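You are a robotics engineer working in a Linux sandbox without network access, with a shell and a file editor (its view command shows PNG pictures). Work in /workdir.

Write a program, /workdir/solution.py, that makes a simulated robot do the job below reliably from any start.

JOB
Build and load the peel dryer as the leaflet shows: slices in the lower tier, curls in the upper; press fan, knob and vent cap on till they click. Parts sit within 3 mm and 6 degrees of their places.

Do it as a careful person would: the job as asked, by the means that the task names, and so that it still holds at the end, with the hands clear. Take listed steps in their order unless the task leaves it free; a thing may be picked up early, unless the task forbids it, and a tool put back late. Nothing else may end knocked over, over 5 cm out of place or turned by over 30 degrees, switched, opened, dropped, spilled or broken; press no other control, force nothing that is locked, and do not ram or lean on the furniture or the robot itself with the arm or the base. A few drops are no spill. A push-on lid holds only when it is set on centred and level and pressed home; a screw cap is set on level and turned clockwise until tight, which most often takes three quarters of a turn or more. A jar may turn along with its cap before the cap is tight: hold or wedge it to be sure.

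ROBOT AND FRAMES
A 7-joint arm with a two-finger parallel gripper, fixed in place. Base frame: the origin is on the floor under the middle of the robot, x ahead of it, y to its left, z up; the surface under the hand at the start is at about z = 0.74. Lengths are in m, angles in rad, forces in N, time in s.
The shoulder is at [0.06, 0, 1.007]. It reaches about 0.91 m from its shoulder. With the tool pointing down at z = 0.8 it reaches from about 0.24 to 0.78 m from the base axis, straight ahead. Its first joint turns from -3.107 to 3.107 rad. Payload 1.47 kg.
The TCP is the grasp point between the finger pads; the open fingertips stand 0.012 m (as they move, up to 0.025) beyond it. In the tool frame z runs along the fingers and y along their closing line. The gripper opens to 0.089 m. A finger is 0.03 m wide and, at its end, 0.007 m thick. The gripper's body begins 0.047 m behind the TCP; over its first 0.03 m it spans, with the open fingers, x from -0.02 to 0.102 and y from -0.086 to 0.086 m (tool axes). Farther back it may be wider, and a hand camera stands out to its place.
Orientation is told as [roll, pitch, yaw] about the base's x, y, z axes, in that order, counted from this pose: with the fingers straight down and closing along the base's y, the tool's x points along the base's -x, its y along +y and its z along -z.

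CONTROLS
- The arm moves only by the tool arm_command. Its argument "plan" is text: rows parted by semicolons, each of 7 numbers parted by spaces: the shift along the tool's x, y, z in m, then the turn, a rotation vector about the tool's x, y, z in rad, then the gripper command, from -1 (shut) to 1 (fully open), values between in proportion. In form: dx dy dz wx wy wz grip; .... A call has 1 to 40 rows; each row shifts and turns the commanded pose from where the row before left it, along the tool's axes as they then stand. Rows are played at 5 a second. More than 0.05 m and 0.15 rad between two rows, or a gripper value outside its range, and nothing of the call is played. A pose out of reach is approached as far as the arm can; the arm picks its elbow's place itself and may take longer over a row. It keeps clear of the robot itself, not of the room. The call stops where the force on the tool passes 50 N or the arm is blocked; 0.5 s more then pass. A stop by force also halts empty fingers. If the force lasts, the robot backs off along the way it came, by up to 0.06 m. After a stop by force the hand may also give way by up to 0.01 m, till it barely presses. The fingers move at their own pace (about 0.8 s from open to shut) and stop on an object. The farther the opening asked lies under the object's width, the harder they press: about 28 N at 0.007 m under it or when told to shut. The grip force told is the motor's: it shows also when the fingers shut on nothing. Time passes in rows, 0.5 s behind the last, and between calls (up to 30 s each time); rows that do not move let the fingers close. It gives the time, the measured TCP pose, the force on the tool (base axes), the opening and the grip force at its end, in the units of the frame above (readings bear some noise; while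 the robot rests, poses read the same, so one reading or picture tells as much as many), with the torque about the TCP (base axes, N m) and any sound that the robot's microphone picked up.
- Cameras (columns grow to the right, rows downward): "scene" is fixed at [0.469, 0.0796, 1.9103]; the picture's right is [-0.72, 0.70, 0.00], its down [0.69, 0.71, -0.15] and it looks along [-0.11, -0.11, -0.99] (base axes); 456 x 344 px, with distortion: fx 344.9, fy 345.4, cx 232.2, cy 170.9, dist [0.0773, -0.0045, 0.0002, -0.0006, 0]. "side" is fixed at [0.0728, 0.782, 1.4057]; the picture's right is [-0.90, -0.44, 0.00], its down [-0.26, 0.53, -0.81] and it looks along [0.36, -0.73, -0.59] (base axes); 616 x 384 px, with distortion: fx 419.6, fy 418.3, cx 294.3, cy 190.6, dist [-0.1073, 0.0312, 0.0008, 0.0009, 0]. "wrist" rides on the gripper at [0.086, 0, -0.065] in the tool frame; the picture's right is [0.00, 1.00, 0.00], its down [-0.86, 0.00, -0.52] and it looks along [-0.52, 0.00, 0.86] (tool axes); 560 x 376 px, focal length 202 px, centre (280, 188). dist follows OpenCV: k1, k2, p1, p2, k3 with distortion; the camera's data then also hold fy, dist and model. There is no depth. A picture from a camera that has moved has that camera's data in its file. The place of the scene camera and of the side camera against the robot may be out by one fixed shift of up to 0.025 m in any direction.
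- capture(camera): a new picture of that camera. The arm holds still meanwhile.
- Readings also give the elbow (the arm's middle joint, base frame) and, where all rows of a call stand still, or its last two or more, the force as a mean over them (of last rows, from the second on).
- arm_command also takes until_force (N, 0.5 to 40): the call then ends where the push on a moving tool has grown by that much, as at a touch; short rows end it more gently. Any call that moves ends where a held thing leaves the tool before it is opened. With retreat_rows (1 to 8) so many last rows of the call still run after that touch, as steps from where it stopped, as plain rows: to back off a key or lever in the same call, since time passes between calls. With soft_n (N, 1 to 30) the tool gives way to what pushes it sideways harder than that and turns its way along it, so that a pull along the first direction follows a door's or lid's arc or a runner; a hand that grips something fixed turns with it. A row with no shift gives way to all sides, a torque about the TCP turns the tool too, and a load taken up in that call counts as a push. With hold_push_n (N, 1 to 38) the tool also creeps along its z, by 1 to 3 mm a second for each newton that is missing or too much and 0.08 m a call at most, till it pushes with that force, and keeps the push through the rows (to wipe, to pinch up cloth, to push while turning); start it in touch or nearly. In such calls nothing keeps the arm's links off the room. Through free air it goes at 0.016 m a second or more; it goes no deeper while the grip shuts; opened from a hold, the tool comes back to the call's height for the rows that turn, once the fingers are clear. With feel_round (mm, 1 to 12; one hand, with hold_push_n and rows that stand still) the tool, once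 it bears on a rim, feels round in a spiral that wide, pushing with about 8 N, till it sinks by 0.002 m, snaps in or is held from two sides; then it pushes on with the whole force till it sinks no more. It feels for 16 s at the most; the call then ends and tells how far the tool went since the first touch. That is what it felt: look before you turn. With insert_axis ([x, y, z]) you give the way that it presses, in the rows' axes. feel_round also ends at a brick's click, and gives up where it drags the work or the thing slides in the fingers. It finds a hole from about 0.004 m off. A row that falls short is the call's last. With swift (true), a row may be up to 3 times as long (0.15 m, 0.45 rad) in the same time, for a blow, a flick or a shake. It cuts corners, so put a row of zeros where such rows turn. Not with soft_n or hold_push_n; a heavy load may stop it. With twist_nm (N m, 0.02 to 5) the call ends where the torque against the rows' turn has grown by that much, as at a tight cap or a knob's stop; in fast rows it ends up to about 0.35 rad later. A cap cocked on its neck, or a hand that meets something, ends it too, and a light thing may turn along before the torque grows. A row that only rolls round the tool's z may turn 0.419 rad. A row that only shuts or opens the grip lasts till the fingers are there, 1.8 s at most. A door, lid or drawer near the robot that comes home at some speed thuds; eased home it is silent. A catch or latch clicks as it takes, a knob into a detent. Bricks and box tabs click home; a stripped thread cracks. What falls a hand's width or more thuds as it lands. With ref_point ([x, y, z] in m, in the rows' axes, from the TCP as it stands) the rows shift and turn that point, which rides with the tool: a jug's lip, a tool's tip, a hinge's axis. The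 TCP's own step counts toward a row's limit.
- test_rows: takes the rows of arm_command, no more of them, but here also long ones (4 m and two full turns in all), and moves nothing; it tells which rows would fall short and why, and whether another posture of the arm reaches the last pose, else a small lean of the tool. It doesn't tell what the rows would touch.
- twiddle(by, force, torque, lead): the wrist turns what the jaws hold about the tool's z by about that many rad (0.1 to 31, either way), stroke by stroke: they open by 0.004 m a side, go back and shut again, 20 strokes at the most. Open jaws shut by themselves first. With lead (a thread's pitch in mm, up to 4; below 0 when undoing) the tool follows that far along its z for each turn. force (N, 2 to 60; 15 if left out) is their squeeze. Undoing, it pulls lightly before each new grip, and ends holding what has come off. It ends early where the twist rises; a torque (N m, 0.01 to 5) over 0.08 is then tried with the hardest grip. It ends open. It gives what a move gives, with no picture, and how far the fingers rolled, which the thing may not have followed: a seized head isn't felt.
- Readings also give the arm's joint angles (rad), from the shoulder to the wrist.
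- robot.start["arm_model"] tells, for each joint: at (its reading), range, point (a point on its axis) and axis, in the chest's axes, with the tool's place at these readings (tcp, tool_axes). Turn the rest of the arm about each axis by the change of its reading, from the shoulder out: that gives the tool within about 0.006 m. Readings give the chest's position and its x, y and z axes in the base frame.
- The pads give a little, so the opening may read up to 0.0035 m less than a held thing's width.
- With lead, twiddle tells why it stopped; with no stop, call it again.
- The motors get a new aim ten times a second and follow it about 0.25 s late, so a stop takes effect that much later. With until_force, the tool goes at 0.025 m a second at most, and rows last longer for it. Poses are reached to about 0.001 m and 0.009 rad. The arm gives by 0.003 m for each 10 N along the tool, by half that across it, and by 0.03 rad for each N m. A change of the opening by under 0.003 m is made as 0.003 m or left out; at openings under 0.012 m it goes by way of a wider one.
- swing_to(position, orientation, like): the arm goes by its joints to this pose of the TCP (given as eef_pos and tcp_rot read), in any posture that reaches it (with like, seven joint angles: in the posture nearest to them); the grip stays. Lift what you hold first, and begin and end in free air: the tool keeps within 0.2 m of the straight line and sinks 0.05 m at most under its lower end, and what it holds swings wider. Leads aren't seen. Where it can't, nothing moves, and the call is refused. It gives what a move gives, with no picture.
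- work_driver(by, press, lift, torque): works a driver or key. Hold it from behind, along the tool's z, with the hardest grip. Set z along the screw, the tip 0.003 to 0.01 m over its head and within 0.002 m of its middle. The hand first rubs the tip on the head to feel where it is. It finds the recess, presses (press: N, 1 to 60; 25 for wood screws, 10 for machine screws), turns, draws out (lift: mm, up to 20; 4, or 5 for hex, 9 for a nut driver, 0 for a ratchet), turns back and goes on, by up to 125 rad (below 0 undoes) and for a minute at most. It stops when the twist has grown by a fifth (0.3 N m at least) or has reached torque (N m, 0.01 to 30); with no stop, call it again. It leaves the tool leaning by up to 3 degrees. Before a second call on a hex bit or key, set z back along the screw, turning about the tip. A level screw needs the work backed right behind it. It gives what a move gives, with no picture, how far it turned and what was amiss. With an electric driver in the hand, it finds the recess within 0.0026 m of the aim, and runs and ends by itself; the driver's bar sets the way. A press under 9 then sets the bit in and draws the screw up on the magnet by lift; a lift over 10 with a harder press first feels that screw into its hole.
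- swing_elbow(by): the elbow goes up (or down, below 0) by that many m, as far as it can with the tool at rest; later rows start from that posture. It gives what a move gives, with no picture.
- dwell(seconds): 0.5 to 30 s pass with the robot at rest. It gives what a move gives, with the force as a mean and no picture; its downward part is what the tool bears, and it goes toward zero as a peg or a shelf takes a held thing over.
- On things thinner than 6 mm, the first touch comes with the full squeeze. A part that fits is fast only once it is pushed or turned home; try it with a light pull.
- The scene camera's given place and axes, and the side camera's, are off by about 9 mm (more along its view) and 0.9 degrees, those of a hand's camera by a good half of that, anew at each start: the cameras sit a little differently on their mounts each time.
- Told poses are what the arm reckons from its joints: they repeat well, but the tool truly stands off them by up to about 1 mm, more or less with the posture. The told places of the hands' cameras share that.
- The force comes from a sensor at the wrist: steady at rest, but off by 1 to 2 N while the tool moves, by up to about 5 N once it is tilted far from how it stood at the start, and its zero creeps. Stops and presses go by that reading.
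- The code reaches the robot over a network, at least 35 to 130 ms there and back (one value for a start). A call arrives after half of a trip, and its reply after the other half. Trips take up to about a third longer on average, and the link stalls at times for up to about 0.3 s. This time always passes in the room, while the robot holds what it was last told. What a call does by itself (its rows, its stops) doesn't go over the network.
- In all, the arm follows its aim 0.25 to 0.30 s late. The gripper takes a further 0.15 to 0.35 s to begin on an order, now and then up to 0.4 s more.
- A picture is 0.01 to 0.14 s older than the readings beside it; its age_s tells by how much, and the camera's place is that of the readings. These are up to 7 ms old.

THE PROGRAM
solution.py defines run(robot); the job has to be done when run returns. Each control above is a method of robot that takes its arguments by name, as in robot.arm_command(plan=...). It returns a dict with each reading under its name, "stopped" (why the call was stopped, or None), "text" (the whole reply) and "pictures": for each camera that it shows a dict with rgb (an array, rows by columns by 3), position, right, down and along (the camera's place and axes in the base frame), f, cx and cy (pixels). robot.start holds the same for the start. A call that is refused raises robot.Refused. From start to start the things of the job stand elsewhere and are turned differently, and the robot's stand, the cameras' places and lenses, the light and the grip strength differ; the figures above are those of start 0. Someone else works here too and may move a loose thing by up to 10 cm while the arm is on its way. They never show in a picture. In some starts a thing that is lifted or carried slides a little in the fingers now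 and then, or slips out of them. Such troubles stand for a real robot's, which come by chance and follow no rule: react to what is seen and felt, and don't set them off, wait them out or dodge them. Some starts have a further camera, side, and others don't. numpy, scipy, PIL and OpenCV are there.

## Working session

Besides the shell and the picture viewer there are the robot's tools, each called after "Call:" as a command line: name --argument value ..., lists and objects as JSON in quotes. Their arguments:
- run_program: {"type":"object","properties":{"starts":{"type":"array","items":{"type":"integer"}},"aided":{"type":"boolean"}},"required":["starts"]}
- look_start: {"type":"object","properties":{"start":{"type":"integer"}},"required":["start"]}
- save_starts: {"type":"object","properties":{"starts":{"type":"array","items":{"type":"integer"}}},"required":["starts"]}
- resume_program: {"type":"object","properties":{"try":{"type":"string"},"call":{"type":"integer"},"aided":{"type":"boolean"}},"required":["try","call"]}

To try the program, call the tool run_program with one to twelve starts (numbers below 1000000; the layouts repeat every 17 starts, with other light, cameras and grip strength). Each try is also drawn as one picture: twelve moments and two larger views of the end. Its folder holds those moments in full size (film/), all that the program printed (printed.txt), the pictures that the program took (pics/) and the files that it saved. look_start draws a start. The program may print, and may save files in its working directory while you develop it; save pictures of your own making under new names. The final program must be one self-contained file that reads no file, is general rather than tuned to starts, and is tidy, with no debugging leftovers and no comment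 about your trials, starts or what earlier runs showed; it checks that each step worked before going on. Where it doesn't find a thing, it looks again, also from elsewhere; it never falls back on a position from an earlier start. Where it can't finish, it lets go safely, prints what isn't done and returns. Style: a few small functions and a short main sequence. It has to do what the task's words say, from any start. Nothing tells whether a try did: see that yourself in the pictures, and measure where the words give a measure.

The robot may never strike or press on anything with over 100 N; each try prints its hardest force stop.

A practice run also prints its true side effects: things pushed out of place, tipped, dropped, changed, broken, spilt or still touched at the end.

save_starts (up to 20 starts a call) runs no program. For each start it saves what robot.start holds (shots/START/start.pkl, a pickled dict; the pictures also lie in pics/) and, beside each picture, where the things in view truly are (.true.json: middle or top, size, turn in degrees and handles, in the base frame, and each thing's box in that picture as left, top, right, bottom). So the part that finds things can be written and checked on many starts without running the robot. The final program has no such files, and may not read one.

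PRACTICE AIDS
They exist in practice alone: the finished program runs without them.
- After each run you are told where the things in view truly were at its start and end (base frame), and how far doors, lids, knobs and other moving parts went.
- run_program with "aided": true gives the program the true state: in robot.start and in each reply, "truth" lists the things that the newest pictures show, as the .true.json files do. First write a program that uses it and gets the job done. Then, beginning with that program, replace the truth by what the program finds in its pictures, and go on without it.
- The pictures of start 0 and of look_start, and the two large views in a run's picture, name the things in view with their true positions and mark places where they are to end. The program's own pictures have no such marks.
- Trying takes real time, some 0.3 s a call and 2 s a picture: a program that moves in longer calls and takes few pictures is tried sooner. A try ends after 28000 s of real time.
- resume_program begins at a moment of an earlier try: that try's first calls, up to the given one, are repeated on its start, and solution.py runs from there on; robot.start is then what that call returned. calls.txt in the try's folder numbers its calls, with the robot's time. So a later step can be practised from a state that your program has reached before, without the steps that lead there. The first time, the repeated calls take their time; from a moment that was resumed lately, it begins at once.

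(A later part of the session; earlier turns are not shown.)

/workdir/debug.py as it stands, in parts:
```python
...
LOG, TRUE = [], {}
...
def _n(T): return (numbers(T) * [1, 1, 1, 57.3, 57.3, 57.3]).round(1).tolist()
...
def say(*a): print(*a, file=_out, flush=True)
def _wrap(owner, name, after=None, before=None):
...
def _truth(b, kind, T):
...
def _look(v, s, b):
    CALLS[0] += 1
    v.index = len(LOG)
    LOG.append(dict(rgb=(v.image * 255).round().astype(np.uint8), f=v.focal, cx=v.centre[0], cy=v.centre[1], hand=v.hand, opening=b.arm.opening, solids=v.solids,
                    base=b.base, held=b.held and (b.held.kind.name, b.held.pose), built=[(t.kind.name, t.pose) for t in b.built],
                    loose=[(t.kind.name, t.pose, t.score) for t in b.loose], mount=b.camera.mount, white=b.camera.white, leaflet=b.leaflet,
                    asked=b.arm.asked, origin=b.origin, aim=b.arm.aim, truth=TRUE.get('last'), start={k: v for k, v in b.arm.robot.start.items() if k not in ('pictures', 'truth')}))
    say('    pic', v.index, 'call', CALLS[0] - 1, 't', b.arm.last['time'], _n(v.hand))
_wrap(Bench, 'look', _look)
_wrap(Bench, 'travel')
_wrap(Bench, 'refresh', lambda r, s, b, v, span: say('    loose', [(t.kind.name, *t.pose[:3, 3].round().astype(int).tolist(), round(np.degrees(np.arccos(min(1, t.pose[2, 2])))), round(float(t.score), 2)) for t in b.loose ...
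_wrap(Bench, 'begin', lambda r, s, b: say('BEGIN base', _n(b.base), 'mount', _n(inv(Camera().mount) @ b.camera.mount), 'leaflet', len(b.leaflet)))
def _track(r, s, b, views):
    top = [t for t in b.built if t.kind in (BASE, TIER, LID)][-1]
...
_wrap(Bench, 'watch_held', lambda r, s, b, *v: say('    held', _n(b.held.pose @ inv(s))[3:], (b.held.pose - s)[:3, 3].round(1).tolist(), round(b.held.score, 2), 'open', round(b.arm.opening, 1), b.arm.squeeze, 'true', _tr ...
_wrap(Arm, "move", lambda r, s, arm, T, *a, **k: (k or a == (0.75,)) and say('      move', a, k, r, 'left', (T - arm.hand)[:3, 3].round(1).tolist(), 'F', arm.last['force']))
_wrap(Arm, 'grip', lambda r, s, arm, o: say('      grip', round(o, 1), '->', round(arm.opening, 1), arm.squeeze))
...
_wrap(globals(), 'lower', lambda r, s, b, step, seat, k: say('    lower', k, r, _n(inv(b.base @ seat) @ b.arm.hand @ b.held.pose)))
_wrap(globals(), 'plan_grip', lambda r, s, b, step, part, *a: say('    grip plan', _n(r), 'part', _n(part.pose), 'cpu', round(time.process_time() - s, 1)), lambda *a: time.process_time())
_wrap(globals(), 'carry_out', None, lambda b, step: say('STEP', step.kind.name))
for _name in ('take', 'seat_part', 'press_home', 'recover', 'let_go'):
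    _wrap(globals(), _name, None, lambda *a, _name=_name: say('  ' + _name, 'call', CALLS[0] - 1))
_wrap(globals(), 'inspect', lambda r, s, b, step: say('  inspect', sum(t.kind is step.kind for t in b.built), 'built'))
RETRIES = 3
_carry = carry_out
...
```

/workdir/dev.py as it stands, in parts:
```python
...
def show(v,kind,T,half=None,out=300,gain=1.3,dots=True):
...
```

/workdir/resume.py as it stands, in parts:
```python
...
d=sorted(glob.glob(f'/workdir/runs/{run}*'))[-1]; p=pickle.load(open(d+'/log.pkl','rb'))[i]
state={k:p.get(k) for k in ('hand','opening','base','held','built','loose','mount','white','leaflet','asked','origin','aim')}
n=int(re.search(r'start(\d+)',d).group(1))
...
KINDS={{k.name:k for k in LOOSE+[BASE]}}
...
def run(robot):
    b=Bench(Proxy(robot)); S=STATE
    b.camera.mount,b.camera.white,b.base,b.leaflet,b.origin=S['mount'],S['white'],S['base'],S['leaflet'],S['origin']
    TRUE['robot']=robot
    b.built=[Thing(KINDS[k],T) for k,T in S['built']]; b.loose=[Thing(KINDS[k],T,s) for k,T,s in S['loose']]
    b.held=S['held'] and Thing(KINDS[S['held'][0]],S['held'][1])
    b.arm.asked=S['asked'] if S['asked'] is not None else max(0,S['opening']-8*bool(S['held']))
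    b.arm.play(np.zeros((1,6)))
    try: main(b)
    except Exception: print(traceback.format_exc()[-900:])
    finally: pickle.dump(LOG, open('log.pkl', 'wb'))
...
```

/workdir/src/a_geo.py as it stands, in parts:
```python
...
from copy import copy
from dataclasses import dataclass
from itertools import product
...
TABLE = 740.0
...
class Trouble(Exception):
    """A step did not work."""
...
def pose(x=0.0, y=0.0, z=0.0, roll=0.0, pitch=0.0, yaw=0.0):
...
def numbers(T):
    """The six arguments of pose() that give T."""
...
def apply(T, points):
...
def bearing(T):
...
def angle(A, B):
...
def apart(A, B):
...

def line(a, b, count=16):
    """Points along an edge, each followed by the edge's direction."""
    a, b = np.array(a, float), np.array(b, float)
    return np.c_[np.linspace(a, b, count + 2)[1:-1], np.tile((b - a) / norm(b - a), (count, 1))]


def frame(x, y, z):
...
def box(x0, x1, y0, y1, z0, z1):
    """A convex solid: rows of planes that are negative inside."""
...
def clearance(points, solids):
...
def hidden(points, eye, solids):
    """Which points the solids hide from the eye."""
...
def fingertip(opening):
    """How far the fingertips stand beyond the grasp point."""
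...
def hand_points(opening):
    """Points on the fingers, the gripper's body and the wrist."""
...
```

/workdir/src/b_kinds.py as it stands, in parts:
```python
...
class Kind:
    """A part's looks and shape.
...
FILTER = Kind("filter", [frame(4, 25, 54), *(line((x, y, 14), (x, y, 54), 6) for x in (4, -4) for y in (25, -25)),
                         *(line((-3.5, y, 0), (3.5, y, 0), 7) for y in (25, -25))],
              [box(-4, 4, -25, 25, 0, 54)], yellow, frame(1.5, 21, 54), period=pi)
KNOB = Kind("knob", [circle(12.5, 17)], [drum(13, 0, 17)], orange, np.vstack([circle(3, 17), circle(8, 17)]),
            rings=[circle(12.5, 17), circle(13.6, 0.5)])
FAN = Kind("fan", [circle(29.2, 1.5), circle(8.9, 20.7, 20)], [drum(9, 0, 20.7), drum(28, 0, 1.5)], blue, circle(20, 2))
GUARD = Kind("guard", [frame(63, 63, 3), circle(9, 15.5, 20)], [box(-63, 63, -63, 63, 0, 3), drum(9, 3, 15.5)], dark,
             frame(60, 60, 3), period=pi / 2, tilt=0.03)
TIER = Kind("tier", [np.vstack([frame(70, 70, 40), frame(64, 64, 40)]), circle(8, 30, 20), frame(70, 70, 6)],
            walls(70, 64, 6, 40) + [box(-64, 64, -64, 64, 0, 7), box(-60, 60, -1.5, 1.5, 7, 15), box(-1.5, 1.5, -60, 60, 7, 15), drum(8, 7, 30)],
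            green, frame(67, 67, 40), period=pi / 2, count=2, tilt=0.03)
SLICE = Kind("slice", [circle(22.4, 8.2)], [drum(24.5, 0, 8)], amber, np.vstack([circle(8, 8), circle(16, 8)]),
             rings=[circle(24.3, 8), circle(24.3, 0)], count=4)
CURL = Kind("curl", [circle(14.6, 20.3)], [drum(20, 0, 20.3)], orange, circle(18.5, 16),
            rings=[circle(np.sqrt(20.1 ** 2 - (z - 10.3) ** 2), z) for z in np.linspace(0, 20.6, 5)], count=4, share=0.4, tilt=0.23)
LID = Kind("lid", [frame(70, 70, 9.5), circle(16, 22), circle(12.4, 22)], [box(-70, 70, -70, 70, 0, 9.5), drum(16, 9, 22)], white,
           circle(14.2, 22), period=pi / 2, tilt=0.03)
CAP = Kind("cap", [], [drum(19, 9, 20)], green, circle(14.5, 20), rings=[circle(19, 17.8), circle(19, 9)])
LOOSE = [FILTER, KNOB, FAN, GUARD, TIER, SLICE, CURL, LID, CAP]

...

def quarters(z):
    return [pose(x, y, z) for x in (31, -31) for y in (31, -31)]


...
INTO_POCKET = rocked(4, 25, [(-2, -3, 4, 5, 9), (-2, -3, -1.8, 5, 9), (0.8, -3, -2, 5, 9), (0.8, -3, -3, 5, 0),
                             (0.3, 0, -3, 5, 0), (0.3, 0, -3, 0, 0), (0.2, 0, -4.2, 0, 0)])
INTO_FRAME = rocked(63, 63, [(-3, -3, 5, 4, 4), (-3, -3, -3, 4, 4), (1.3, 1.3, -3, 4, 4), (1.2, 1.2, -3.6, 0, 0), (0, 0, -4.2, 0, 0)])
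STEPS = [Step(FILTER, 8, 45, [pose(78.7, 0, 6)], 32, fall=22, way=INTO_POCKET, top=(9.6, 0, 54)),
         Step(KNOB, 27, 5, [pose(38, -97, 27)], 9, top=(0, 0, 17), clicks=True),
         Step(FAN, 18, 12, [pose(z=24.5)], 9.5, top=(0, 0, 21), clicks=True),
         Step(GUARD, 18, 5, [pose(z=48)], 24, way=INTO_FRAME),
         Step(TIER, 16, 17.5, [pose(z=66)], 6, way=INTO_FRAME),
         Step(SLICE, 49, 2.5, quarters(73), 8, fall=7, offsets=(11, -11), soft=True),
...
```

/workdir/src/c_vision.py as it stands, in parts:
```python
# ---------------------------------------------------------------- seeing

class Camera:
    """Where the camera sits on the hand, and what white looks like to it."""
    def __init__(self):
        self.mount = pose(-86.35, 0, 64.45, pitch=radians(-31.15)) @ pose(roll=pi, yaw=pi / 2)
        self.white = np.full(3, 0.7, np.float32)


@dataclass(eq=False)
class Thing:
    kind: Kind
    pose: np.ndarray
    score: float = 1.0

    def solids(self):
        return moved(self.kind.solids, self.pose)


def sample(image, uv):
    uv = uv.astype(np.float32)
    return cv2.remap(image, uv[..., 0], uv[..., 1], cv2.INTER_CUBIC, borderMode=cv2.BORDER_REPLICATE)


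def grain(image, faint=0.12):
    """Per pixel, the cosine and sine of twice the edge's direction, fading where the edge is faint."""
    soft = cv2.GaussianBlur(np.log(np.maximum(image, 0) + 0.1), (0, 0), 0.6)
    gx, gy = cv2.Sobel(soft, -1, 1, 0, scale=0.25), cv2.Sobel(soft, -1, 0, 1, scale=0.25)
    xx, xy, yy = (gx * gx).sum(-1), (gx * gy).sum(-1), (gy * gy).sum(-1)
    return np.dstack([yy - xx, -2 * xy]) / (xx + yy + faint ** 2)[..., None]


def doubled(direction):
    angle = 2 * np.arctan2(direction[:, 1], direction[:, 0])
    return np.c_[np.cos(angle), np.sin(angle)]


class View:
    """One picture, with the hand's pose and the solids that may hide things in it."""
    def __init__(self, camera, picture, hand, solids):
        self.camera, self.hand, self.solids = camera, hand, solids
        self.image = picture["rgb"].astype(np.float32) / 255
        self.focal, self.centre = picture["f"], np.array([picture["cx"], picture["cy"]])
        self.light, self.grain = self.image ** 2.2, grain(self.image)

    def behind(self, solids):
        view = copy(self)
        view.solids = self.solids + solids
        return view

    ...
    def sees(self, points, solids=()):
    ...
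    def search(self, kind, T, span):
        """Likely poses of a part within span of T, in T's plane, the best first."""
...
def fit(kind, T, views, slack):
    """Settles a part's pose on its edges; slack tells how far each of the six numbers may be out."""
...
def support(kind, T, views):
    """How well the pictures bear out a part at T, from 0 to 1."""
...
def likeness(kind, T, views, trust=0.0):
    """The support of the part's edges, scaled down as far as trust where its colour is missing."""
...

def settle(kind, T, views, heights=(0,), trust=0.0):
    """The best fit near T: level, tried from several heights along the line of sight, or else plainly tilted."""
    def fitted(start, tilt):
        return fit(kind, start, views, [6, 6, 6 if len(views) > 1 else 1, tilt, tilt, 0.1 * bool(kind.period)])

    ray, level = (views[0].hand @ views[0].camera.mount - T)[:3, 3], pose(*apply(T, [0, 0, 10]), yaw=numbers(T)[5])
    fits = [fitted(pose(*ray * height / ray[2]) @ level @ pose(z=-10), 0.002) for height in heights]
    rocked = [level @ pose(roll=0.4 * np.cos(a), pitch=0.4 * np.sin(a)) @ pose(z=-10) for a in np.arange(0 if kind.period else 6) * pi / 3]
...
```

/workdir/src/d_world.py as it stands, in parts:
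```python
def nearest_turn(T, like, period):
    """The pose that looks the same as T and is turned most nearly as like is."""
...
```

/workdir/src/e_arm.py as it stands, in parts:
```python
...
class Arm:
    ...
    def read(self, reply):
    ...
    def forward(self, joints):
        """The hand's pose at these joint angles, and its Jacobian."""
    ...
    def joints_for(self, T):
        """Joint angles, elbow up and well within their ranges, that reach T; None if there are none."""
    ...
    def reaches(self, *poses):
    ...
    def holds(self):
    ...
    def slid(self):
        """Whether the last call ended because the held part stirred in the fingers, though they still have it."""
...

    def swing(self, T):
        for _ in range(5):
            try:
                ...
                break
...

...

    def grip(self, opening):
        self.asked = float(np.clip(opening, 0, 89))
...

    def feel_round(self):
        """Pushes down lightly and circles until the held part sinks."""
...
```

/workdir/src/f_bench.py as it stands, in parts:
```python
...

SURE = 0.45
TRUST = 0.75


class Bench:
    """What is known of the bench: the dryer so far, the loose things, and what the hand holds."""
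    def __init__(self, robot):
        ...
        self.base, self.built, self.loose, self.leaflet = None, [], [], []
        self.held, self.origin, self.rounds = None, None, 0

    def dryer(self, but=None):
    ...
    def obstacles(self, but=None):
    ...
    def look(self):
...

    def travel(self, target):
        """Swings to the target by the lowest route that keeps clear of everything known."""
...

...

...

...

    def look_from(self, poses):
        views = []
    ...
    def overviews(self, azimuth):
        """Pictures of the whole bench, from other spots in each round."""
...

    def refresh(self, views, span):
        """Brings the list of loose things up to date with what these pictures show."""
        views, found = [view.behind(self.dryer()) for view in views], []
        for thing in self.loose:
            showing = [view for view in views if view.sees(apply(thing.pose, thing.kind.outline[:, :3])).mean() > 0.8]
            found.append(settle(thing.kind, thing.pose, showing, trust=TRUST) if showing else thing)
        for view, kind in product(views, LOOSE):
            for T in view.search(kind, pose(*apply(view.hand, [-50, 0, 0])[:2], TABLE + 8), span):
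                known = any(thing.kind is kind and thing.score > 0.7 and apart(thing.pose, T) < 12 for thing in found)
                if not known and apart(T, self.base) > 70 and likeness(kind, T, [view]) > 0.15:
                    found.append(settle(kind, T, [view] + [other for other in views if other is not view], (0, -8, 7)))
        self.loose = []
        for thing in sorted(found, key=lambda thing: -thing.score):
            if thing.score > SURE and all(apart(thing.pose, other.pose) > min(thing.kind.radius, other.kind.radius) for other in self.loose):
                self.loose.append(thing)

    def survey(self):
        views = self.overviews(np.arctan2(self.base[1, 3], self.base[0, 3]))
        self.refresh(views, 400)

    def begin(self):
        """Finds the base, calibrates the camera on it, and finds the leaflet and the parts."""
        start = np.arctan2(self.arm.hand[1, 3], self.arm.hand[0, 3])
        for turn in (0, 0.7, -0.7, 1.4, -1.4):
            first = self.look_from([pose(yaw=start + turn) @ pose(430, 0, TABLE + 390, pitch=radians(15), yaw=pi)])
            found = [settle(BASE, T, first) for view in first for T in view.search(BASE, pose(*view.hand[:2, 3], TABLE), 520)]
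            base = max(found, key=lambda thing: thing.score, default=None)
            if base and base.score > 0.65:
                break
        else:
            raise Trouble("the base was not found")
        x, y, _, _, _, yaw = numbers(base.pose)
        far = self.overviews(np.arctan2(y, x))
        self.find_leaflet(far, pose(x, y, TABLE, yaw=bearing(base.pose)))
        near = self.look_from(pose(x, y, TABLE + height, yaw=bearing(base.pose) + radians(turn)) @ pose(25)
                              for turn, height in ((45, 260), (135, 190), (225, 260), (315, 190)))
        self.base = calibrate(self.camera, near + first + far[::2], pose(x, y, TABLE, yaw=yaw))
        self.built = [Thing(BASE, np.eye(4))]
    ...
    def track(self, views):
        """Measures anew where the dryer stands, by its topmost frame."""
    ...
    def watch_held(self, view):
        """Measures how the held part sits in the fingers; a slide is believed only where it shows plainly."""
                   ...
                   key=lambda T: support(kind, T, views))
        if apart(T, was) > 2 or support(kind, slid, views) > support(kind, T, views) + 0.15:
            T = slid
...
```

View /workdir/v/a.png

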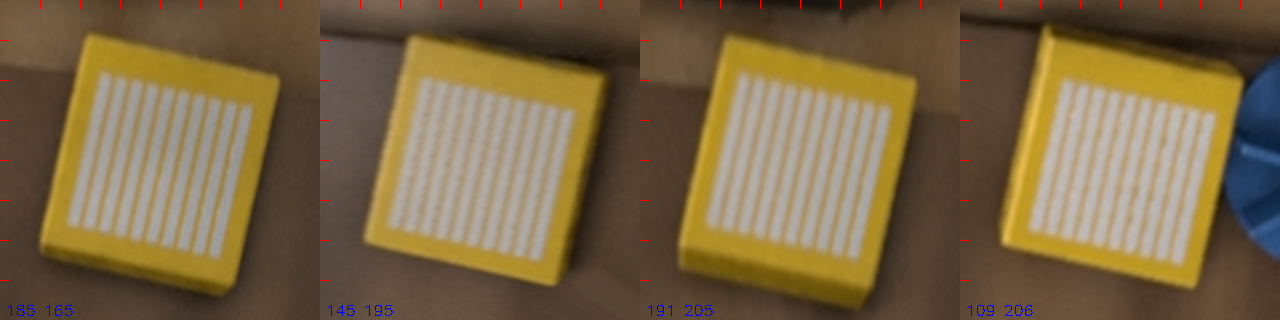

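```bash
cd /workdir && cp -r src old/src_v3 && python - <<'E'
import re
def sub(f,a,b,n=1):
    s=open(f).read(); assert s.count(a)>=1,(f,a); open(f,'w').write(s.replace(a,b) if n==0 else s.replace(a,b,n))
# geometry
f='src/a_geo.py'
sub(f,'from dataclasses import dataclass','from dataclasses import dataclass, field')
sub(f,'''def line(a, b, count=16):''','''def distance(A, B):
    return norm(A[:3, 3] - B[:3, 3])


def twist(A, B):
    """The shift and the rotation vector that lead from A to B, in A's axes."""
    change = inv(A) @ B
    return np.r_[change[:3, 3], Rotation.from_matrix(change[:3, :3]).as_rotvec()]


def between(A, B, pace):
    """Poses on the straight way from A to B, at most pace mm apart, without A."""
    change, poses = twist(A, B), []
    count = int(max(distance(A, B) / pace, angle(A, B) / min(0.05, pace / 80))) + 1
    for k in range(1, count + 1):
        T = pose(*change[:3] * k / count)
        T[:3, :3] = Rotation.from_rotvec(change[3:] * k / count).as_matrix()
        poses.append(A @ T)
    return poses


def leaning(T, tilts, count):
    """T tilted about its point 10 mm up, by each of the tilts in count directions."""
    return [T @ pose(z=10, roll=tilt * np.cos(a), pitch=tilt * np.sin(a)) @ pose(z=-10)
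            for tilt in tilts for a in np.arange(count) * 2 * pi / count]


def levelled(T):
    return pose(*apply(T, [0, 0, 10]), yaw=numbers(T)[5]) @ pose(z=-10)


def line(a, b, count=16):''')
# kinds
f='src/b_kinds.py'
sub(f,'''KNOB = Kind(''','''FALLEN = Kind("fallen filter", [frame(27, 25, 8), frame(27, 25, 0)], [box(-27, 27, -25, 25, 0, 8)], yellow,
              line((20, -18, 8), (20, 18, 8)), period=2 * pi, tilt=0.06)
KNOB = Kind(''')
sub(f,'LOOSE = [FILTER, KNOB,','LOOSE = [FILTER, FALLEN, KNOB,')
s=open(f).read()
a=s.index('@dataclass\nclass Step'); b=s.index('def quarters')
s=s[:a]+'''@dataclass
class Grip:
    """How a part is gripped.

    width: across the grip. tips: height of the fingertips on the part. offsets, spins: the shifts and turns of the
    fingers that may be used. soft: whether it is food. upright: the part's own frame, where it is found lying.
    """
    width: float
    tips: float
    offsets: tuple = (0,)
    spins: tuple = tuple(np.arange(24) * pi / 12)
    soft: bool = False
    upright: np.ndarray = field(default_factory=pose)


GRIPS = {FILTER: Grip(8, 45, spins=(pi / 2, -pi / 2)), FALLEN: Grip(50, 2, (19, -19), (0, pi), upright=pose(-27, 0, 4, pitch=pi / 2)),
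         KNOB: Grip(27, 5), FAN: Grip(18, 12), GUARD: Grip(18, 5), TIER: Grip(16, 17.5), LID: Grip(32, 12), CAP: Grip(38, 11),
         SLICE: Grip(49, 2.5, (11, -11), soft=True), CURL: Grip(39.5, 6.5, (7, -7), soft=True)}


@dataclass
class Step:
    """Where a part goes.

    seats: places in the base's frame. entry: how far above its seat the part first meets the dryer.
    fall: how far above its seat it is let go. way: the stages by which it is rocked into its opening.
    top: where it is pressed home. clicks: whether it clicks then.
    """
    kind: Kind
    seats: list
    entry: float
    fall: float = 0.0
    way: list = ()
    top: tuple = ()
    clicks: bool = False

    def __post_init__(self):
        self.soft, self.forms = GRIPS[self.kind].soft, (FILTER, FALLEN) if self.kind is FILTER else (self.kind,)


'''+s[b:s.index('STEPS = ')]+'''STEPS = [Step(FILTER, [pose(78.7, 0, 6)], 32, fall=22, way=INTO_POCKET, top=(9.6, 0, 54)),
         Step(KNOB, [pose(38, -97, 27)], 9, top=(0, 0, 17), clicks=True),
         Step(FAN, [pose(z=24.5)], 9.5, top=(0, 0, 21), clicks=True),
         Step(GUARD, [pose(z=48)], 24, way=INTO_FRAME),
         Step(TIER, [pose(z=66)], 6, way=INTO_FRAME),
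         Step(SLICE, quarters(73), 8, fall=7),
         Step(TIER, [pose(z=100)], 6, way=INTO_FRAME),
         Step(CURL, quarters(107), 8, fall=3),
         Step(LID, [pose(z=134)], 6, way=INTO_FRAME),
         Step(CAP, [pose(z=148)], 8, top=(0, 0, 20), clicks=True)]
'''
open(f,'w').write(s)
# vision
f='src/c_vision.py'
s=open(f).read()
s=s[:s.index('def settle')]+'''def settle(kind, T, views, heights=(0,), trust=0.0, tilts=(0.4,)):
    """The best fit near T: level, tried from several heights along the line of sight, or else plainly tilted."""
    def fitted(start, tilt):
        return fit(kind, start, views, [6, 6, 6 if len(views) > 1 else 1, tilt, tilt, 0.1 * bool(kind.period)])

    ray = (views[0].hand @ views[0].camera.mount - T)[:3, 3]
    fits = [fitted(pose(*ray * height / ray[2]) @ levelled(T), 0.002) for height in heights]
    starts = [T] + leaning(levelled(T), () if kind.period else tilts, 6)
    fits += [F for F in (fitted(start, kind.tilt * len(tilts)) for start in starts) if F[2, 2] < np.cos(kind.tilt)]
    things = [Thing(kind, F, likeness(kind, F, views, trust)) for F in fits]
    return max(things, key=lambda thing: thing.score - 0.03 * (thing.pose[2, 2] < np.cos(kind.tilt)))


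def distinct(things):
    """The things that are seen well enough; of those that claim the same place, the best seen."""
    kept = []
    for thing in sorted(things, key=lambda thing: -thing.score):
        if thing.score > SURE and all(apart(thing.pose, other.pose) > min(thing.kind.radius, other.kind.radius) for other in kept):
            kept.append(thing)
    return kept
'''
s=s.replace('''---- seeing

''','''---- seeing

SURE = 0.45
TRUST = 0.75


''')
open(f,'w').write(s)
# arm
f='src/e_arm.py'
s=open(f).read()
a=s.index('    def swing('); b=s.index('    def grip(')
s=s[:a]+'''    def arc(self, start, end, pace):
        """The poses that the hand passes on its way by the joints, about pace mm apart."""
        a, b = self.joints if start is self.hand else self.joints_for(start), self.joints_for(end)
        return [self.forward(joints)[0] for joints in np.linspace(a, b, int(max(distance(start, end), 220 * np.abs(b - a).max()) / pace) + 3)]

    def swing(self, T):
        try:
            self.read(self.robot.swing_to(position=(T[:3, 3] / 1000).tolist(), orientation=numbers(T)[3:].tolist(),
                                          like=self.joints_for(T).tolist()))
            self.aim = self.hand if self.stopped else T
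        except self.robot.Refused:
            self.follow(self.arc(self.hand, T, 20)[1:])
        if self.slid():
            self.move(T)
        if self.stopped:
            raise Trouble(f"the arm was stopped: {self.stopped}")

    def play(self, rows, **options):
        grip = self.asked / 44.5 - 1
        self.read(self.robot.arm_command(plan="; ".join(" ".join(f"{x:.6f}" for x in (*row, grip)) for row in rows), **options))
        if self.stopped:
            self.aim = self.hand

    def follow(self, path, **options):
        """Goes through the poses, one a row. Returns whether it got to the last unhindered."""
        while path:
            part = path[:40]
            self.play([twist(A, B) * np.r_[self.TOOL / 1000, self.TOOL] for A, B in zip([self.aim] + part, part)], **options)
            if self.slid():
                part, self.stopped = part[:1 + np.argmin([distance(T, self.hand) + 100 * angle(T, self.hand) for T in part])], ""
            elif self.stopped:
                return False
            else:
                self.aim = part[-1]
            path = path[len(part):]
        return True

    def move(self, T, pace=12, **options):
        """Goes straight to T, pace mm a row. Returns whether it got there unhindered."""
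        rest, arrived = self.force, self.follow(between(self.aim, T, pace), **options)
        if norm(self.force - rest) < 2.5 and norm(rest) < 6:
            self.aim = pose(*0.25 * (self.hand - self.aim)[:3, 3]) @ self.aim
        return arrived

'''+s[b:]
open(f,'w').write(s)
# bench
f='src/f_bench.py'
sub(f,'''SURE = 0.45
TRUST = 0.75


''','')
sub(f,'self.held, self.origin, self.rounds = None, None, 0','self.held, self.grip, self.origin, self.rounds = None, None, None, 0')
s=open(f).read()
a=s.index('    def travel('); b=s.index('    def look_from(')
s=s[:a]+'''    def bulk(self):
        """Points on the hand and on what it holds."""
        held = [apply(self.held.pose, self.held.kind.bounds * [k, k, 1]) for k in (1, 0.65, 0.3)] if self.held else []
        return np.vstack([hand_points(self.arm.opening), *held])

    def travel(self, target):
        """Swings to the target by the lowest route that keeps clear of everything known."""
        arm, points, solids = self.arm, self.bulk(), self.obstacles() + [box(-2000, 2000, -2000, 2000, 0, TABLE + 8)]

        def raised(T, height):
            options = (pose(-back * np.cos(bearing(T)), -back * np.sin(bearing(T)), max(height - T[2, 3], 0)) @ T
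                       for back in (0, 40, -40, 80, -80, 120, -120, 180, 240))
            return [option for option in options if arm.reaches(option)][:1]

        def room(route):
            return min(clearance(apply(T, points), solids) for A, B in zip([arm.hand] + route, route) for T in arm.arc(A, B, 20)[1:])

        if not arm.reaches(target):
            raise Trouble("out of reach")
        wanted, best = min(20, 0.7 * min(clearance(apply(T, points), solids) for T in (arm.hand, target))), None
        for height in (0, TABLE + 150, TABLE + 220, TABLE + 290, TABLE + 360):
            route = [via for T in (arm.hand, target) if T[2, 3] < height for via in raised(T, height)] + [target]
            best = max(best or (-np.inf,), (room(route), route), key=lambda option: option[0])
            if best[0] >= wanted:
                break
        if best[0] < min(wanted, 3):
            raise Trouble("no clear way")
        for T in best[1]:
            arm.swing(T)

    def carry(self, target):
        """Takes the held part to the target steadily and low, so that it is not flung and cannot fall far."""
        arm, points, solids = self.arm, self.bulk(), self.obstacles()

        def lowest(T):
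            at = apply(T, points) - [0, 0, T[2, 3]]
            heights = TABLE + np.arange(40, 300, 5) - at[:, 2].min()
            return next((z for z in heights if clearance(at + [0, 0, z], solids) > 12), np.inf)

        path = arm.arc(arm.hand, target, 15) if arm.reaches(target) else []
        needs = np.array([lowest(T) for T in path])
        if path and needs.max() < np.inf:
            needs[[0, -1]] = np.maximum(needs[[0, -1]], [arm.hand[2, 3], target[2, 3]])
            for k, T in enumerate(path):
                T[2, 3] = (needs - 15 * np.maximum(np.abs(np.arange(len(path)) - k) - 1, 0)).max()
            arm.follow(between(arm.aim, path[1], 12) + path[2:] + between(path[-1], target, 12))
        self.travel(target)

'''+s[b:]
a=s.index('    def refresh('); b=s.index('    def begin(')
s=s[:a]+'''    def refresh(self, views, span):
        """Brings the list of loose things up to date with what these pictures show."""
        views, found = [view.behind(self.dryer()) for view in views], []
        for thing in self.loose:
            showing = [view for view in views if view.sees(apply(thing.pose, thing.kind.outline[:, :3])).mean() > 0.8]
            found.append(settle(thing.kind, thing.pose, showing, trust=TRUST) if showing else thing)
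        for view, kind in product(views, [kind for kind in LOOSE if sum(thing.kind is kind for thing in self.built) < kind.count]):
            for T in view.search(kind, pose(*apply(view.hand, [-50, 0, 0])[:2], TABLE + 8), span):
                known = any(thing.kind is kind and thing.score > 0.7 and apart(thing.pose, T) < 12 for thing in found)
                if not known and apart(T, self.base) > 70 and likeness(kind, T, [view]) > 0.15:
                    found.append(settle(kind, T, [view] + [other for other in views if other is not view], (0, -8, 7)))
        self.loose = distinct(found)

    def survey(self):
        self.refresh(self.overviews(np.arctan2(self.base[1, 3], self.base[0, 3])), 400)

    def hunt(self, kinds, spot):
        """Looks closely under a spot for a part that may have come to rest at any height and tilt."""
        x, y, z = spot[:3, 3]
        spots = (pose(x, y, z, pitch=lean, yaw=bearing(spot) + pi + turn) @ pose(50, 0, 140) for lean in (0.2, 0.7) for turn in (0, 1.1, -1.1))
        views = [view.behind(self.dryer()) for view in self.look_from([T for T in spots if self.arm.reaches(T)][:3])]
        level, known = [pose(x, y, height) for height in np.arange(TABLE, z + 5, 9)], [thing.pose for thing in self.loose if thing.kind in kinds]
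        known += [self.base @ thing.pose for thing in self.built if thing.kind in kinds]

        def new(T):
            return all(distance(T, other) > 15 for other in known)

        found = []
        for planes in (level, [T for plane in level for T in leaning(plane, (0.3, 0.65), 8)]):
            starts = [(kind, T) for view, kind, plane in product(views[:1], kinds, planes) for T in view.search(kind, plane, 110) if new(T)]
            starts.sort(key=lambda start: -likeness(*start, views))
            found += [thing for thing in (settle(*start, views, tilts=(0.35, 0.7)) for start in starts[:8]) if new(thing.pose)]
            if any(thing.score > 0.7 for thing in found):
                break
        self.loose += distinct(found)[:1]

'''+s[b:]
s=s.replace('''support(kind, T, views) + 0.15:''','''support(kind, T, views) + (0.03 if kind.radius > 50 else 0.15):''')
open(f,'w').write(s)
E
cat > src/g_job.py <<'E'


# ---------------------------------------------------------------- planning

HOVER = 14
RETRIES = 8


def grip_pose(grip, spin, lean, offset, rise):
    """The hand's pose on a part, with the fingers' low corner at the wanted height."""
    corner = np.copysign(min(15 * np.cos(lean), 1.5 / np.tan(abs(lean) + 1e-6)), lean)
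    return (pose(yaw=spin) @ pose(corner + offset, 0, grip.tips + rise, pitch=lean)
            @ pose(-np.copysign(15, lean), 0, fingertip(grip.width)))


def spread(grip, taking):
    """The opening with which the fingers come to a part or leave it."""
    return grip.width + ((10 if grip.soft else 16) if taking else (4.5 if grip.soft else 9))


def top_view(kind, hand):
    return hand @ pose(50, 0, 200 if kind.radius > 50 else 150)


def seat_view(kind, hand):
    return pose(z=80 if kind.radius > 50 else 60) @ hand @ pose(30)


def crowding(points, poses, solids):
    """A cost that grows as the hand comes near to things."""
    room = min(clearance(apply(T, points), solids) for T in poses)
    return np.inf if room < 0.2 else 6 / min(room, 12) - 0.5


def awkwardness(hand):
    """A cost for leaning the hand and for turning its camera toward the robot."""
    return 6 * np.arccos(min(hand[2, 2], 1)) + 0.3 * (1 + np.cos(numbers(hand)[5] - bearing(hand)))


def cheapest(options, extra):
    """Of (cost, choice) pairs, the one that is cheapest with the extra cost added."""
    best = (np.inf, None)
    for cost, choice in sorted(options, key=lambda option: option[0]):
        if cost >= best[0]:
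            break
        best = min(best, (cost + extra(choice, best[0] - cost), choice), key=lambda option: option[0])
    return best


def plan_seat(bench, step, seats, grip, held):
    """The cost, and the seat turned as it suits the hand, for a part that sits in the hand at held."""
    points, solids = hand_points(spread(grip, False)), bench.obstacles()

    def hand(seat):
        return bench.base @ seat @ pose(z=step.fall) @ inv(held)

    def extra(seat, limit):
        T = hand(seat)
        cost = crowding(points, [T, pose(z=15) @ T, T @ pose(z=25)], solids)
        return cost if cost < limit and bench.arm.reaches(T, seat_view(step.kind, T)) else np.inf

    return cheapest([(awkwardness(hand(seat @ turn)), seat @ turn) for seat in seats for turn in step.kind.turns], extra)


def plan_grip(bench, step, seats, part, steady, rough=False):
    """The hand's pose on the part that serves best both to take it and to seat it; if rough, as though it lay level."""
    grip, at, seating = GRIPS[part.kind], levelled(part.pose) if rough else part.pose, {}
    floor = box(-2000, 2000, -2000, 2000, 0, TABLE - 8 * (at[2, 2] > 0.99))
    points, solids = hand_points(spread(grip, True)), bench.obstacles(but=part) + [floor]

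    def extra(choice, limit):
        T = at @ grip_pose(grip, *choice)
        way = [T, T @ pose(z=20), T @ pose(z=45), pose(z=50) @ T, pose(z=90) @ T] + [top_view(part.kind, T)] * (not steady)
        cost = crowding(points, way, solids) if bench.arm.reaches(*way[::2], way[-1]) else np.inf
        shape = (choice[0] * bool(part.kind.period), *choice[1:])
        if cost < limit and shape not in seating:
            seating[shape] = plan_seat(bench, step, seats, grip, inv(grip_pose(grip, *shape)) @ grip.upright)[0]
        return cost + seating.get(shape, np.inf)

    def cost(choice):
        T = at @ grip_pose(grip, *choice)
        return awkwardness(T) + 0.5 * choice[3] + steady * angle(T, bench.arm.hand)

    leans = radians([0, 10, 20, 30, 37, 44, 50, 56, -10, -20, -30])
    choice = cheapest([(cost(choice), choice) for choice in product(grip.spins, leans, grip.offsets, (0, 2))], extra)[1]
    if choice is None:
        raise Trouble(f"there is no way to grip the {part.kind.name}")
    return at @ grip_pose(grip, *choice)


# ---------------------------------------------------------------- taking

def choose(bench, step, seats):
    """The part of the step's kind to take next, and the hand's pose on it; None if there is none."""
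    parts = [thing for thing in bench.loose if thing.kind in step.forms]
    for part in sorted(parts, key=lambda thing: (thing.score < 0.6, apart(thing.pose, bench.base))):
        with suppress(Trouble):
            return part, plan_grip(bench, step, seats, part, 0, rough=True)
    return None, None


def find(bench, step, seats):
    """Goes to look down on a part of the step's kind. Returns the part and the picture."""
    for attempt in range(6):
        part, hand = choose(bench, step, seats)
        if part is None:
            bench.hunt(step.forms, bench.base @ step.seats[0] @ pose(z=50)) if attempt % 3 == 2 else bench.survey()
            continue
        bench.travel(top_view(part.kind, hand))
        view = bench.look()
        bench.refresh([view], 150)
        for thing in bench.loose:
            if thing.kind is part.kind and apart(thing.pose, part.pose) < 15:
                return thing, view
    raise Trouble(f"no {step.kind.name} was found that can be gripped")


def measure(bench, step, seats, part, top):
    """Looks at the part from where the fingers will come at it. Returns the hand's pose on it."""
    views, hand = [top.behind(bench.dryer())], plan_grip(bench, step, seats, part, 1, rough=True)
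    for _ in range(3):
        bench.travel(hand @ pose(z=45))
        views.append(bench.look().behind(bench.dryer()))
        part.pose = settle(part.kind, part.pose, views, (0, -4, 4), TRUST, (0.35, 0.7)).pose
        if support(part.kind, part.pose, views[-1:]) < 0.35:
            raise Trouble(f"the {part.kind.name} has moved")
        hand = plan_grip(bench, step, seats, part, 3)
        if angle(hand, bench.arm.hand) < 0.3:
            break
    return hand


def close(arm, grip):
    """Shuts the fingers on the part: firmly, or on food just enough to hold it. Returns whether they have it."""
    if not grip.soft:
        arm.grip(grip.width - 8)
        return abs(arm.opening - grip.width) < 4
    asked = grip.width - 2.3
    for _ in range(5):
        arm.grip(asked)
        if arm.squeeze > 3:
            return True
        asked -= min((4.3 - arm.squeeze) / 2.2, 1)
        arm.grip(grip.width + 4)
    return False


def take(bench, step, seats):
    """Finds a part, grips it and lifts it."""
    part, top = find(bench, step, seats)
    arm, grip, part.score = bench.arm, GRIPS[part.kind], 0.5
    arm.grip(spread(grip, True))
    hand = measure(bench, step, seats, part, top)
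    bench.travel(hand @ pose(z=35))
    if not arm.move(hand, 2.5, until_force=5):
        arm.move(arm.hand @ pose(z=1.5))
        if distance(arm.hand, hand) > 6:
            raise Trouble(f"the fingers met something on the way to the {part.kind.name}")
    if not close(arm, grip):
        raise Trouble(f"the fingers missed the {part.kind.name}")
    bench.loose.remove(part)
    bench.held, bench.grip, bench.origin = Thing(step.kind, inv(arm.hand) @ part.pose @ grip.upright), grip, arm.hand
    if not arm.move(pose(z=25) @ arm.aim, 5):
        raise Trouble(f"the {part.kind.name} did not lift")


def let_go(bench):
    arm = bench.arm
    arm.grip(max(spread(bench.grip, False), arm.opening + 4) if bench.held else arm.opening + 4)
    bench.held = None
    arm.move(arm.aim @ pose(z=25), 5)
    arm.move(pose(z=40) @ arm.aim)


def recover(bench, step):
    """Sets down what the hand holds where it came from, takes the hand clear, and sees where the part now lies."""
    arm, held = bench.arm, bench.held
    if held:
        with suppress(Trouble):
            if arm.holds():
                bench.carry(pose(z=30) @ bench.origin)
        with suppress(Trouble):
            if arm.holds() and arm.move(pose(z=(bench.origin - arm.aim)[2, 3] + 10) @ arm.aim, 3, until_force=4):
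                arm.move(pose(z=-14) @ arm.aim, 0.8, until_force=3)
        spot = arm.hand @ held.pose
    let_go(bench)
    if held:
        bench.hunt(step.forms, pose(z=10) @ spot)


# ---------------------------------------------------------------- seating

def standoff(kind, error):
    """How far above their places the points of a part are, given its pose in its seat's frame."""
    return apply(error, kind.bounds)[:, 2] - kind.bounds[:, 2]


def lower(bench, step, seat, attempt):
    """Leads the held part down into its seat, a little differently at each attempt. Returns whether it went in."""
    arm, kind, place = bench.arm, step.kind, bench.base @ seat
    nudge = pose(*0.6 * np.sqrt(attempt) * np.array([np.cos(2.4 * attempt), np.sin(2.4 * attempt)]))
    corner = nearest_turn(pose(), inv(seat) if kind is FILTER else inv(bench.held.pose) @ pose(yaw=pi / 4 + pi * attempt), kind.period)
    way = [pose(z=step.entry) @ corner @ stage @ inv(corner) for stage in step.way]
    goal = step.fall if step.soft else step.fall - 4

    def hand(shift):
        return place @ nudge @ shift @ inv(bench.held.pose)

    def height():
        if kind.radius > 50:
            bench.watch_held(bench.look())
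        return standoff(kind, inv(place) @ arm.hand @ bench.held.pose).max()

    if kind is FILTER:
        # The first touch on the pocket tells how far the filter hangs out of the fingers.
        arm.move(hand(pose(z=6) @ way.pop(0)), 1, until_force=4)
        arm.move(hand(pose(z=-1) @ way[0]), 0.5, until_force=2.5)
        bench.held.pose = inv(arm.hand) @ pose(z=min((hand(way[0]) - arm.hand)[2, 3] + 0.8, 0)) @ arm.hand @ bench.held.pose
    if way:
        all(arm.move(hand(stage), 1, until_force=12) for stage in way)
        if height() > step.entry - 1:
            return False
    else:
        arm.move(hand(pose(z=step.entry + 3)), 2, until_force=3)
    arm.move(hand(pose(z=goal)), 0.6, until_force=3)
    if step.clicks and height() > step.entry - 3:
        arm.feel_round()
    if height() > (step.fall + 2.5 if step.soft else step.entry - 2):
        return False
    if step.top and "snap" not in arm.sounds:
        arm.move(pose(z=goal - height()) @ arm.aim, 0.8, until_force=16)
        arm.move(arm.hand)
    return True


def seat_part(bench, step, seats):
    """Carries the held part to a seat, sets it in and lets go."""
    arm = bench.arm

    def hand(height):
        return bench.base @ seat @ pose(z=height) @ inv(bench.held.pose)

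    for _ in range(3):
        seat, was = plan_seat(bench, step, seats, bench.grip, bench.held.pose)[1], bench.base
        if seat is None:
            raise Trouble(f"the {step.kind.name} cannot be seated as it is held")
        bench.carry(seat_view(step.kind, hand(step.fall)))
        above = bench.look()
        bench.watch_held(above)
        bench.track([above])
        if apart(was, bench.base) < 10:
            break
    for attempt in range(6):
        arm.move(hand(step.entry + HOVER), 5, until_force=4)
        near = bench.look()
        bench.watch_held(near)
        bench.track([near] if attempt else [above, near])
        if lower(bench, step, seat, attempt):
            return let_go(bench)
        arm.move(pose(z=step.entry + 4 - standoff(step.kind, inv(bench.base @ seat) @ arm.hand @ bench.held.pose).min()) @ arm.aim, 4)
    raise Trouble(f"the {step.kind.name} does not go in")


def reach_down(bench, top, opening):
    """Brings the fingertips over a point of the dryer, turned as there is room. Returns the hand's pose on it."""
    points, solids, top = hand_points(opening), bench.obstacles(), top @ pose(z=fingertip(opening))
    turns = [top @ pose(yaw=k * pi / 4) for k in range(8)]
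    hand = cheapest([(awkwardness(T), T) for T in turns],
                    lambda T, _: crowding(points, [T], solids) if bench.arm.reaches(T, T @ pose(z=70)) else np.inf)[1]
    if hand is None:
        raise Trouble("the fingers cannot reach the part in the dryer")
    bench.arm.grip(opening)
    bench.travel(hand @ pose(z=70))
    return hand


def press_home(bench, step):
    """Presses on the part's top with shut fingers, harder by stages. Returns whether it went home."""
    arm = bench.arm
    if "snap" in arm.sounds:
        return True
    bench.built = [thing for thing in bench.built if thing.kind is not step.kind]
    hand = reach_down(bench, bench.base @ step.seats[0] @ pose(*step.top), 0)
    arm.move(hand @ pose(z=step.entry + 2), 5, until_force=5)
    rest, touched = arm.force, not arm.move(hand @ pose(z=-4), 0.8, until_force=4)
    target = arm.hand
    while touched and "snap" not in arm.sounds and (arm.force - rest)[2] < 37 and (hand - target)[2, 3] < 18:
        if not step.clicks and (arm.hand - hand)[2, 3] < 0:
            break
        target = pose(*0.1 * (arm.force - rest)[:2], -1.5) @ target
        touched = arm.move(target, 0.8)
    home = "snap" in arm.sounds if step.clicks else touched and abs(arm.hand - hand)[2, 3] < 2
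    arm.move(hand @ pose(z=70), 6)
    arm.grip(60)
    return home


def coax(bench, thing, seat):
    """Slides a piece of food to its seat under a light touch of the fingertips."""
    arm, height = bench.arm, thing.kind.bounds[:, 2].max()
    hand = reach_down(bench, pose(*apply(thing.pose, [0, 0, height / 2]), yaw=numbers(bench.base)[5]) @ pose(z=height / 2 + 4), 14)
    arm.move(hand, 4, until_force=3)
    if not arm.move(hand @ pose(z=-8), 0.3, until_force=2):
        arm.move(pose(*(bench.base @ seat - thing.pose)[:2, 3]) @ arm.aim, 0.4, hold_push_n=2)
        arm.aim = arm.hand
    arm.move(pose(z=60) @ arm.aim, 5)
    arm.grip(60)


# ---------------------------------------------------------------- checking

def look_over(bench, step):
    """Pictures of the step's seats from two spots; the dryer's place is measured anew in them."""
    middle = bench.base @ np.mean(step.seats, axis=0)
    outline, solids = apply(middle, step.kind.outline[:, :3]), bench.dryer()

    def spots(turn):
        above = pose(*middle[:3, 3], yaw=bearing(bench.base) + pi + turn)
        return [above @ pose(50, 0, 150, pitch=0.2), above @ pose(-35, 0, 120, pitch=0.2)]

    def cost(turn):
        return abs(turn) + 4 * hidden(outline, (spots(turn)[1] @ bench.camera.mount)[:3, 3], solids).mean()

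    for turn in sorted(np.arange(-4, 4) * pi / 4, key=cost):
        views = bench.look_from(spots(turn)) if bench.arm.reaches(*spots(turn)) else []
        with suppress(Trouble):
            if len(views) == 2:
                if step.kind not in (TIER, LID):
                    bench.track(views)
                return [view.behind(bench.dryer()) for view in views]
    raise Trouble("the dryer cannot be looked over")


def inspect(bench, step, tolerance):
    """Counts the parts that sit in the step's seats as built, others there as loose. Returns the food that lies awry."""
    bench.built = [thing for thing in bench.built if not any(thing.pose is seat for seat in step.seats)]
    kind, views, awry = step.kind, look_over(bench, step), []
    starts = [bench.base @ seat for seat in step.seats] + views[0].search(kind, bench.base @ np.mean(step.seats, axis=0), 75)
    for thing in distinct(settle(kind, T, views, np.arange(0, step.entry + 3, 4), TRUST) for T in starts):
        bench.loose = [other for other in bench.loose if other.kind is not kind or distance(other.pose, thing.pose) > 20]
        seat = min(step.seats, key=lambda seat: apart(bench.base @ seat, thing.pose))
        error = inv(bench.base @ seat) @ thing.pose
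        lift = np.abs(standoff(kind, error)).max()
        if step.soft and apart(error, pose()) < 25 and not any(other.pose is seat for other in bench.built):
            if lift < 4:
                thing.pose = fit(kind, bench.base @ seat @ pose(*error[:2, 3]), views, [3, 3, 0.2, 0.002, 0.002, 0])
            awry += [(thing, seat)] * bool(lift >= 4 or apart(thing.pose, bench.base @ seat) > tolerance)
        elif step.soft or apart(error, pose()) > 8 or lift > (step.entry if step.top else 4):
            bench.loose.append(thing)
            continue
        bench.built.append(Thing(kind, seat))
    return awry


def carry_out(bench, step):
    """Does one step of the leaflet, trying again until it is seen, felt or heard to be done."""
    def free():
        return [seat for seat in step.seats if not any(thing.pose is seat for thing in bench.built)]

    bench.arm.sounds, awry = "", []
    for attempt in range(len(step.seats) + RETRIES):
        try:
            for thing, seat in awry:
                bench.built = [other for other in bench.built if other.pose is not seat]
                coax(bench, thing, seat)
            if free() and not awry:
                take(bench, step, free())
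                seat_part(bench, step, free())
            if step.top and press_home(bench, step):
                return bench.built.append(Thing(step.kind, step.seats[0]))
        except Trouble as trouble:
            print(f"Trying again: {trouble}.")
            recover(bench, step)
        awry = inspect(bench, step, 1.7 + 0.1 * attempt)
        if not (free() or awry or step.top):
            return None
    raise Trouble(f"the {step.kind.name} could not be fitted")


def run(robot):
    bench, left = Bench(robot), list(STEPS)
    try:
        bench.begin()
        while left:
            carry_out(bench, left[0])
            left.pop(0)
        print("The dryer is built and loaded.")
    except (Trouble, robot.Refused) as trouble:
        print(f"Stopped: {trouble}. Not done: {', '.join(step.kind.name for step in left)}.")
E
python - <<'E'
f='/workdir/debug.py'; s=open(f).read()
s=s.replace("_wrap(Bench, 'travel')\n","""_wrap(Bench, 'travel')
_wrap(Arm, 'swing', None, lambda arm, T: distance(arm.hand, T) < 15 and arm.holds() and say('      drift', (T - arm.hand)[:3, 3].round(1).tolist(), (arm.joints - arm.joints_for(T)).round(2).tolist()))
_wrap(Bench, 'hunt', lambda r, s, b, kinds, spot: say('    hunt', _n(spot)[:3], [(t.kind.name, _n(t.pose), round(float(t.score), 2)) for t in b.loose if not any(t is o for o in s)]), lambda b, *a: list(b.loose))
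""")
s=s.replace("a == (0.75,)","a == (0.8,)")
s=s.replace("lambda r, s, b, step, part, *a: say('    grip plan', _n(r), 'part', _n(part.pose), 'cpu', round(time.process_time() - s, 1)), lambda *a: time.process_time())",
 "lambda r, s, b, step, seats, part, *a, **k: say('    grip plan', _n(inv(part.pose) @ r), 'part', _n(part.pose), 'cpu', round(time.process_time() - s, 1)), lambda *a, **k: time.process_time())")
s=s.replace("('take', 'seat_part', 'press_home', 'recover', 'let_go')","('take', 'seat_part', 'press_home', 'recover', 'let_go', 'coax')")
s=s.replace("""_wrap(globals(), 'inspect', lambda r, s, b, step: say('  inspect', sum(t.kind is step.kind for t in b.built), 'built'))""",
"""def _errors(b, step):
    base = [t for t in TRUE.get('last') or [] if t['name'] == 'peel dryer base']
    return [_truth(b, step.kind, b.base @ seat) for seat in step.seats if any(t.pose is seat for t in b.built)]
_wrap(globals(), 'inspect', lambda r, s, b, step, tol: say('  inspect', sum(t.kind is step.kind for t in b.built), 'built; awry', [_n(inv(b.base @ seat) @ t.pose) for t, seat in r], 'loose', [(_n(inv(b.base) @ t.pose), round(float(t.score), 2)) for t in b.loose if t.kind is step.kind and apart(t.pose, b.base) < 110], 'true', _errors(b, step)))""")
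s=s.replace("asked=b.arm.asked, origin=b.origin,","asked=b.arm.asked, origin=b.origin, grip=next((k.name for k in GRIPS if GRIPS[k] is b.grip), None),")
s=s.replace("RETRIES = 3","RETRIES = 5")
open(f,'w').write(s)
f='/workdir/resume.py'; s=open(f).read()
s=s.replace("'origin','aim')","'origin','aim','grip')").replace("    TRUE['robot']=robot\n","    TRUE['robot']=robot; b.grip=GRIPS[KINDS[S['grip']]] if S['grip'] else None\n")
open(f,'w').write(s)
E
sh build.sh && python -c "import solution" && rm -f log.txt
```

```text
(no output)
```

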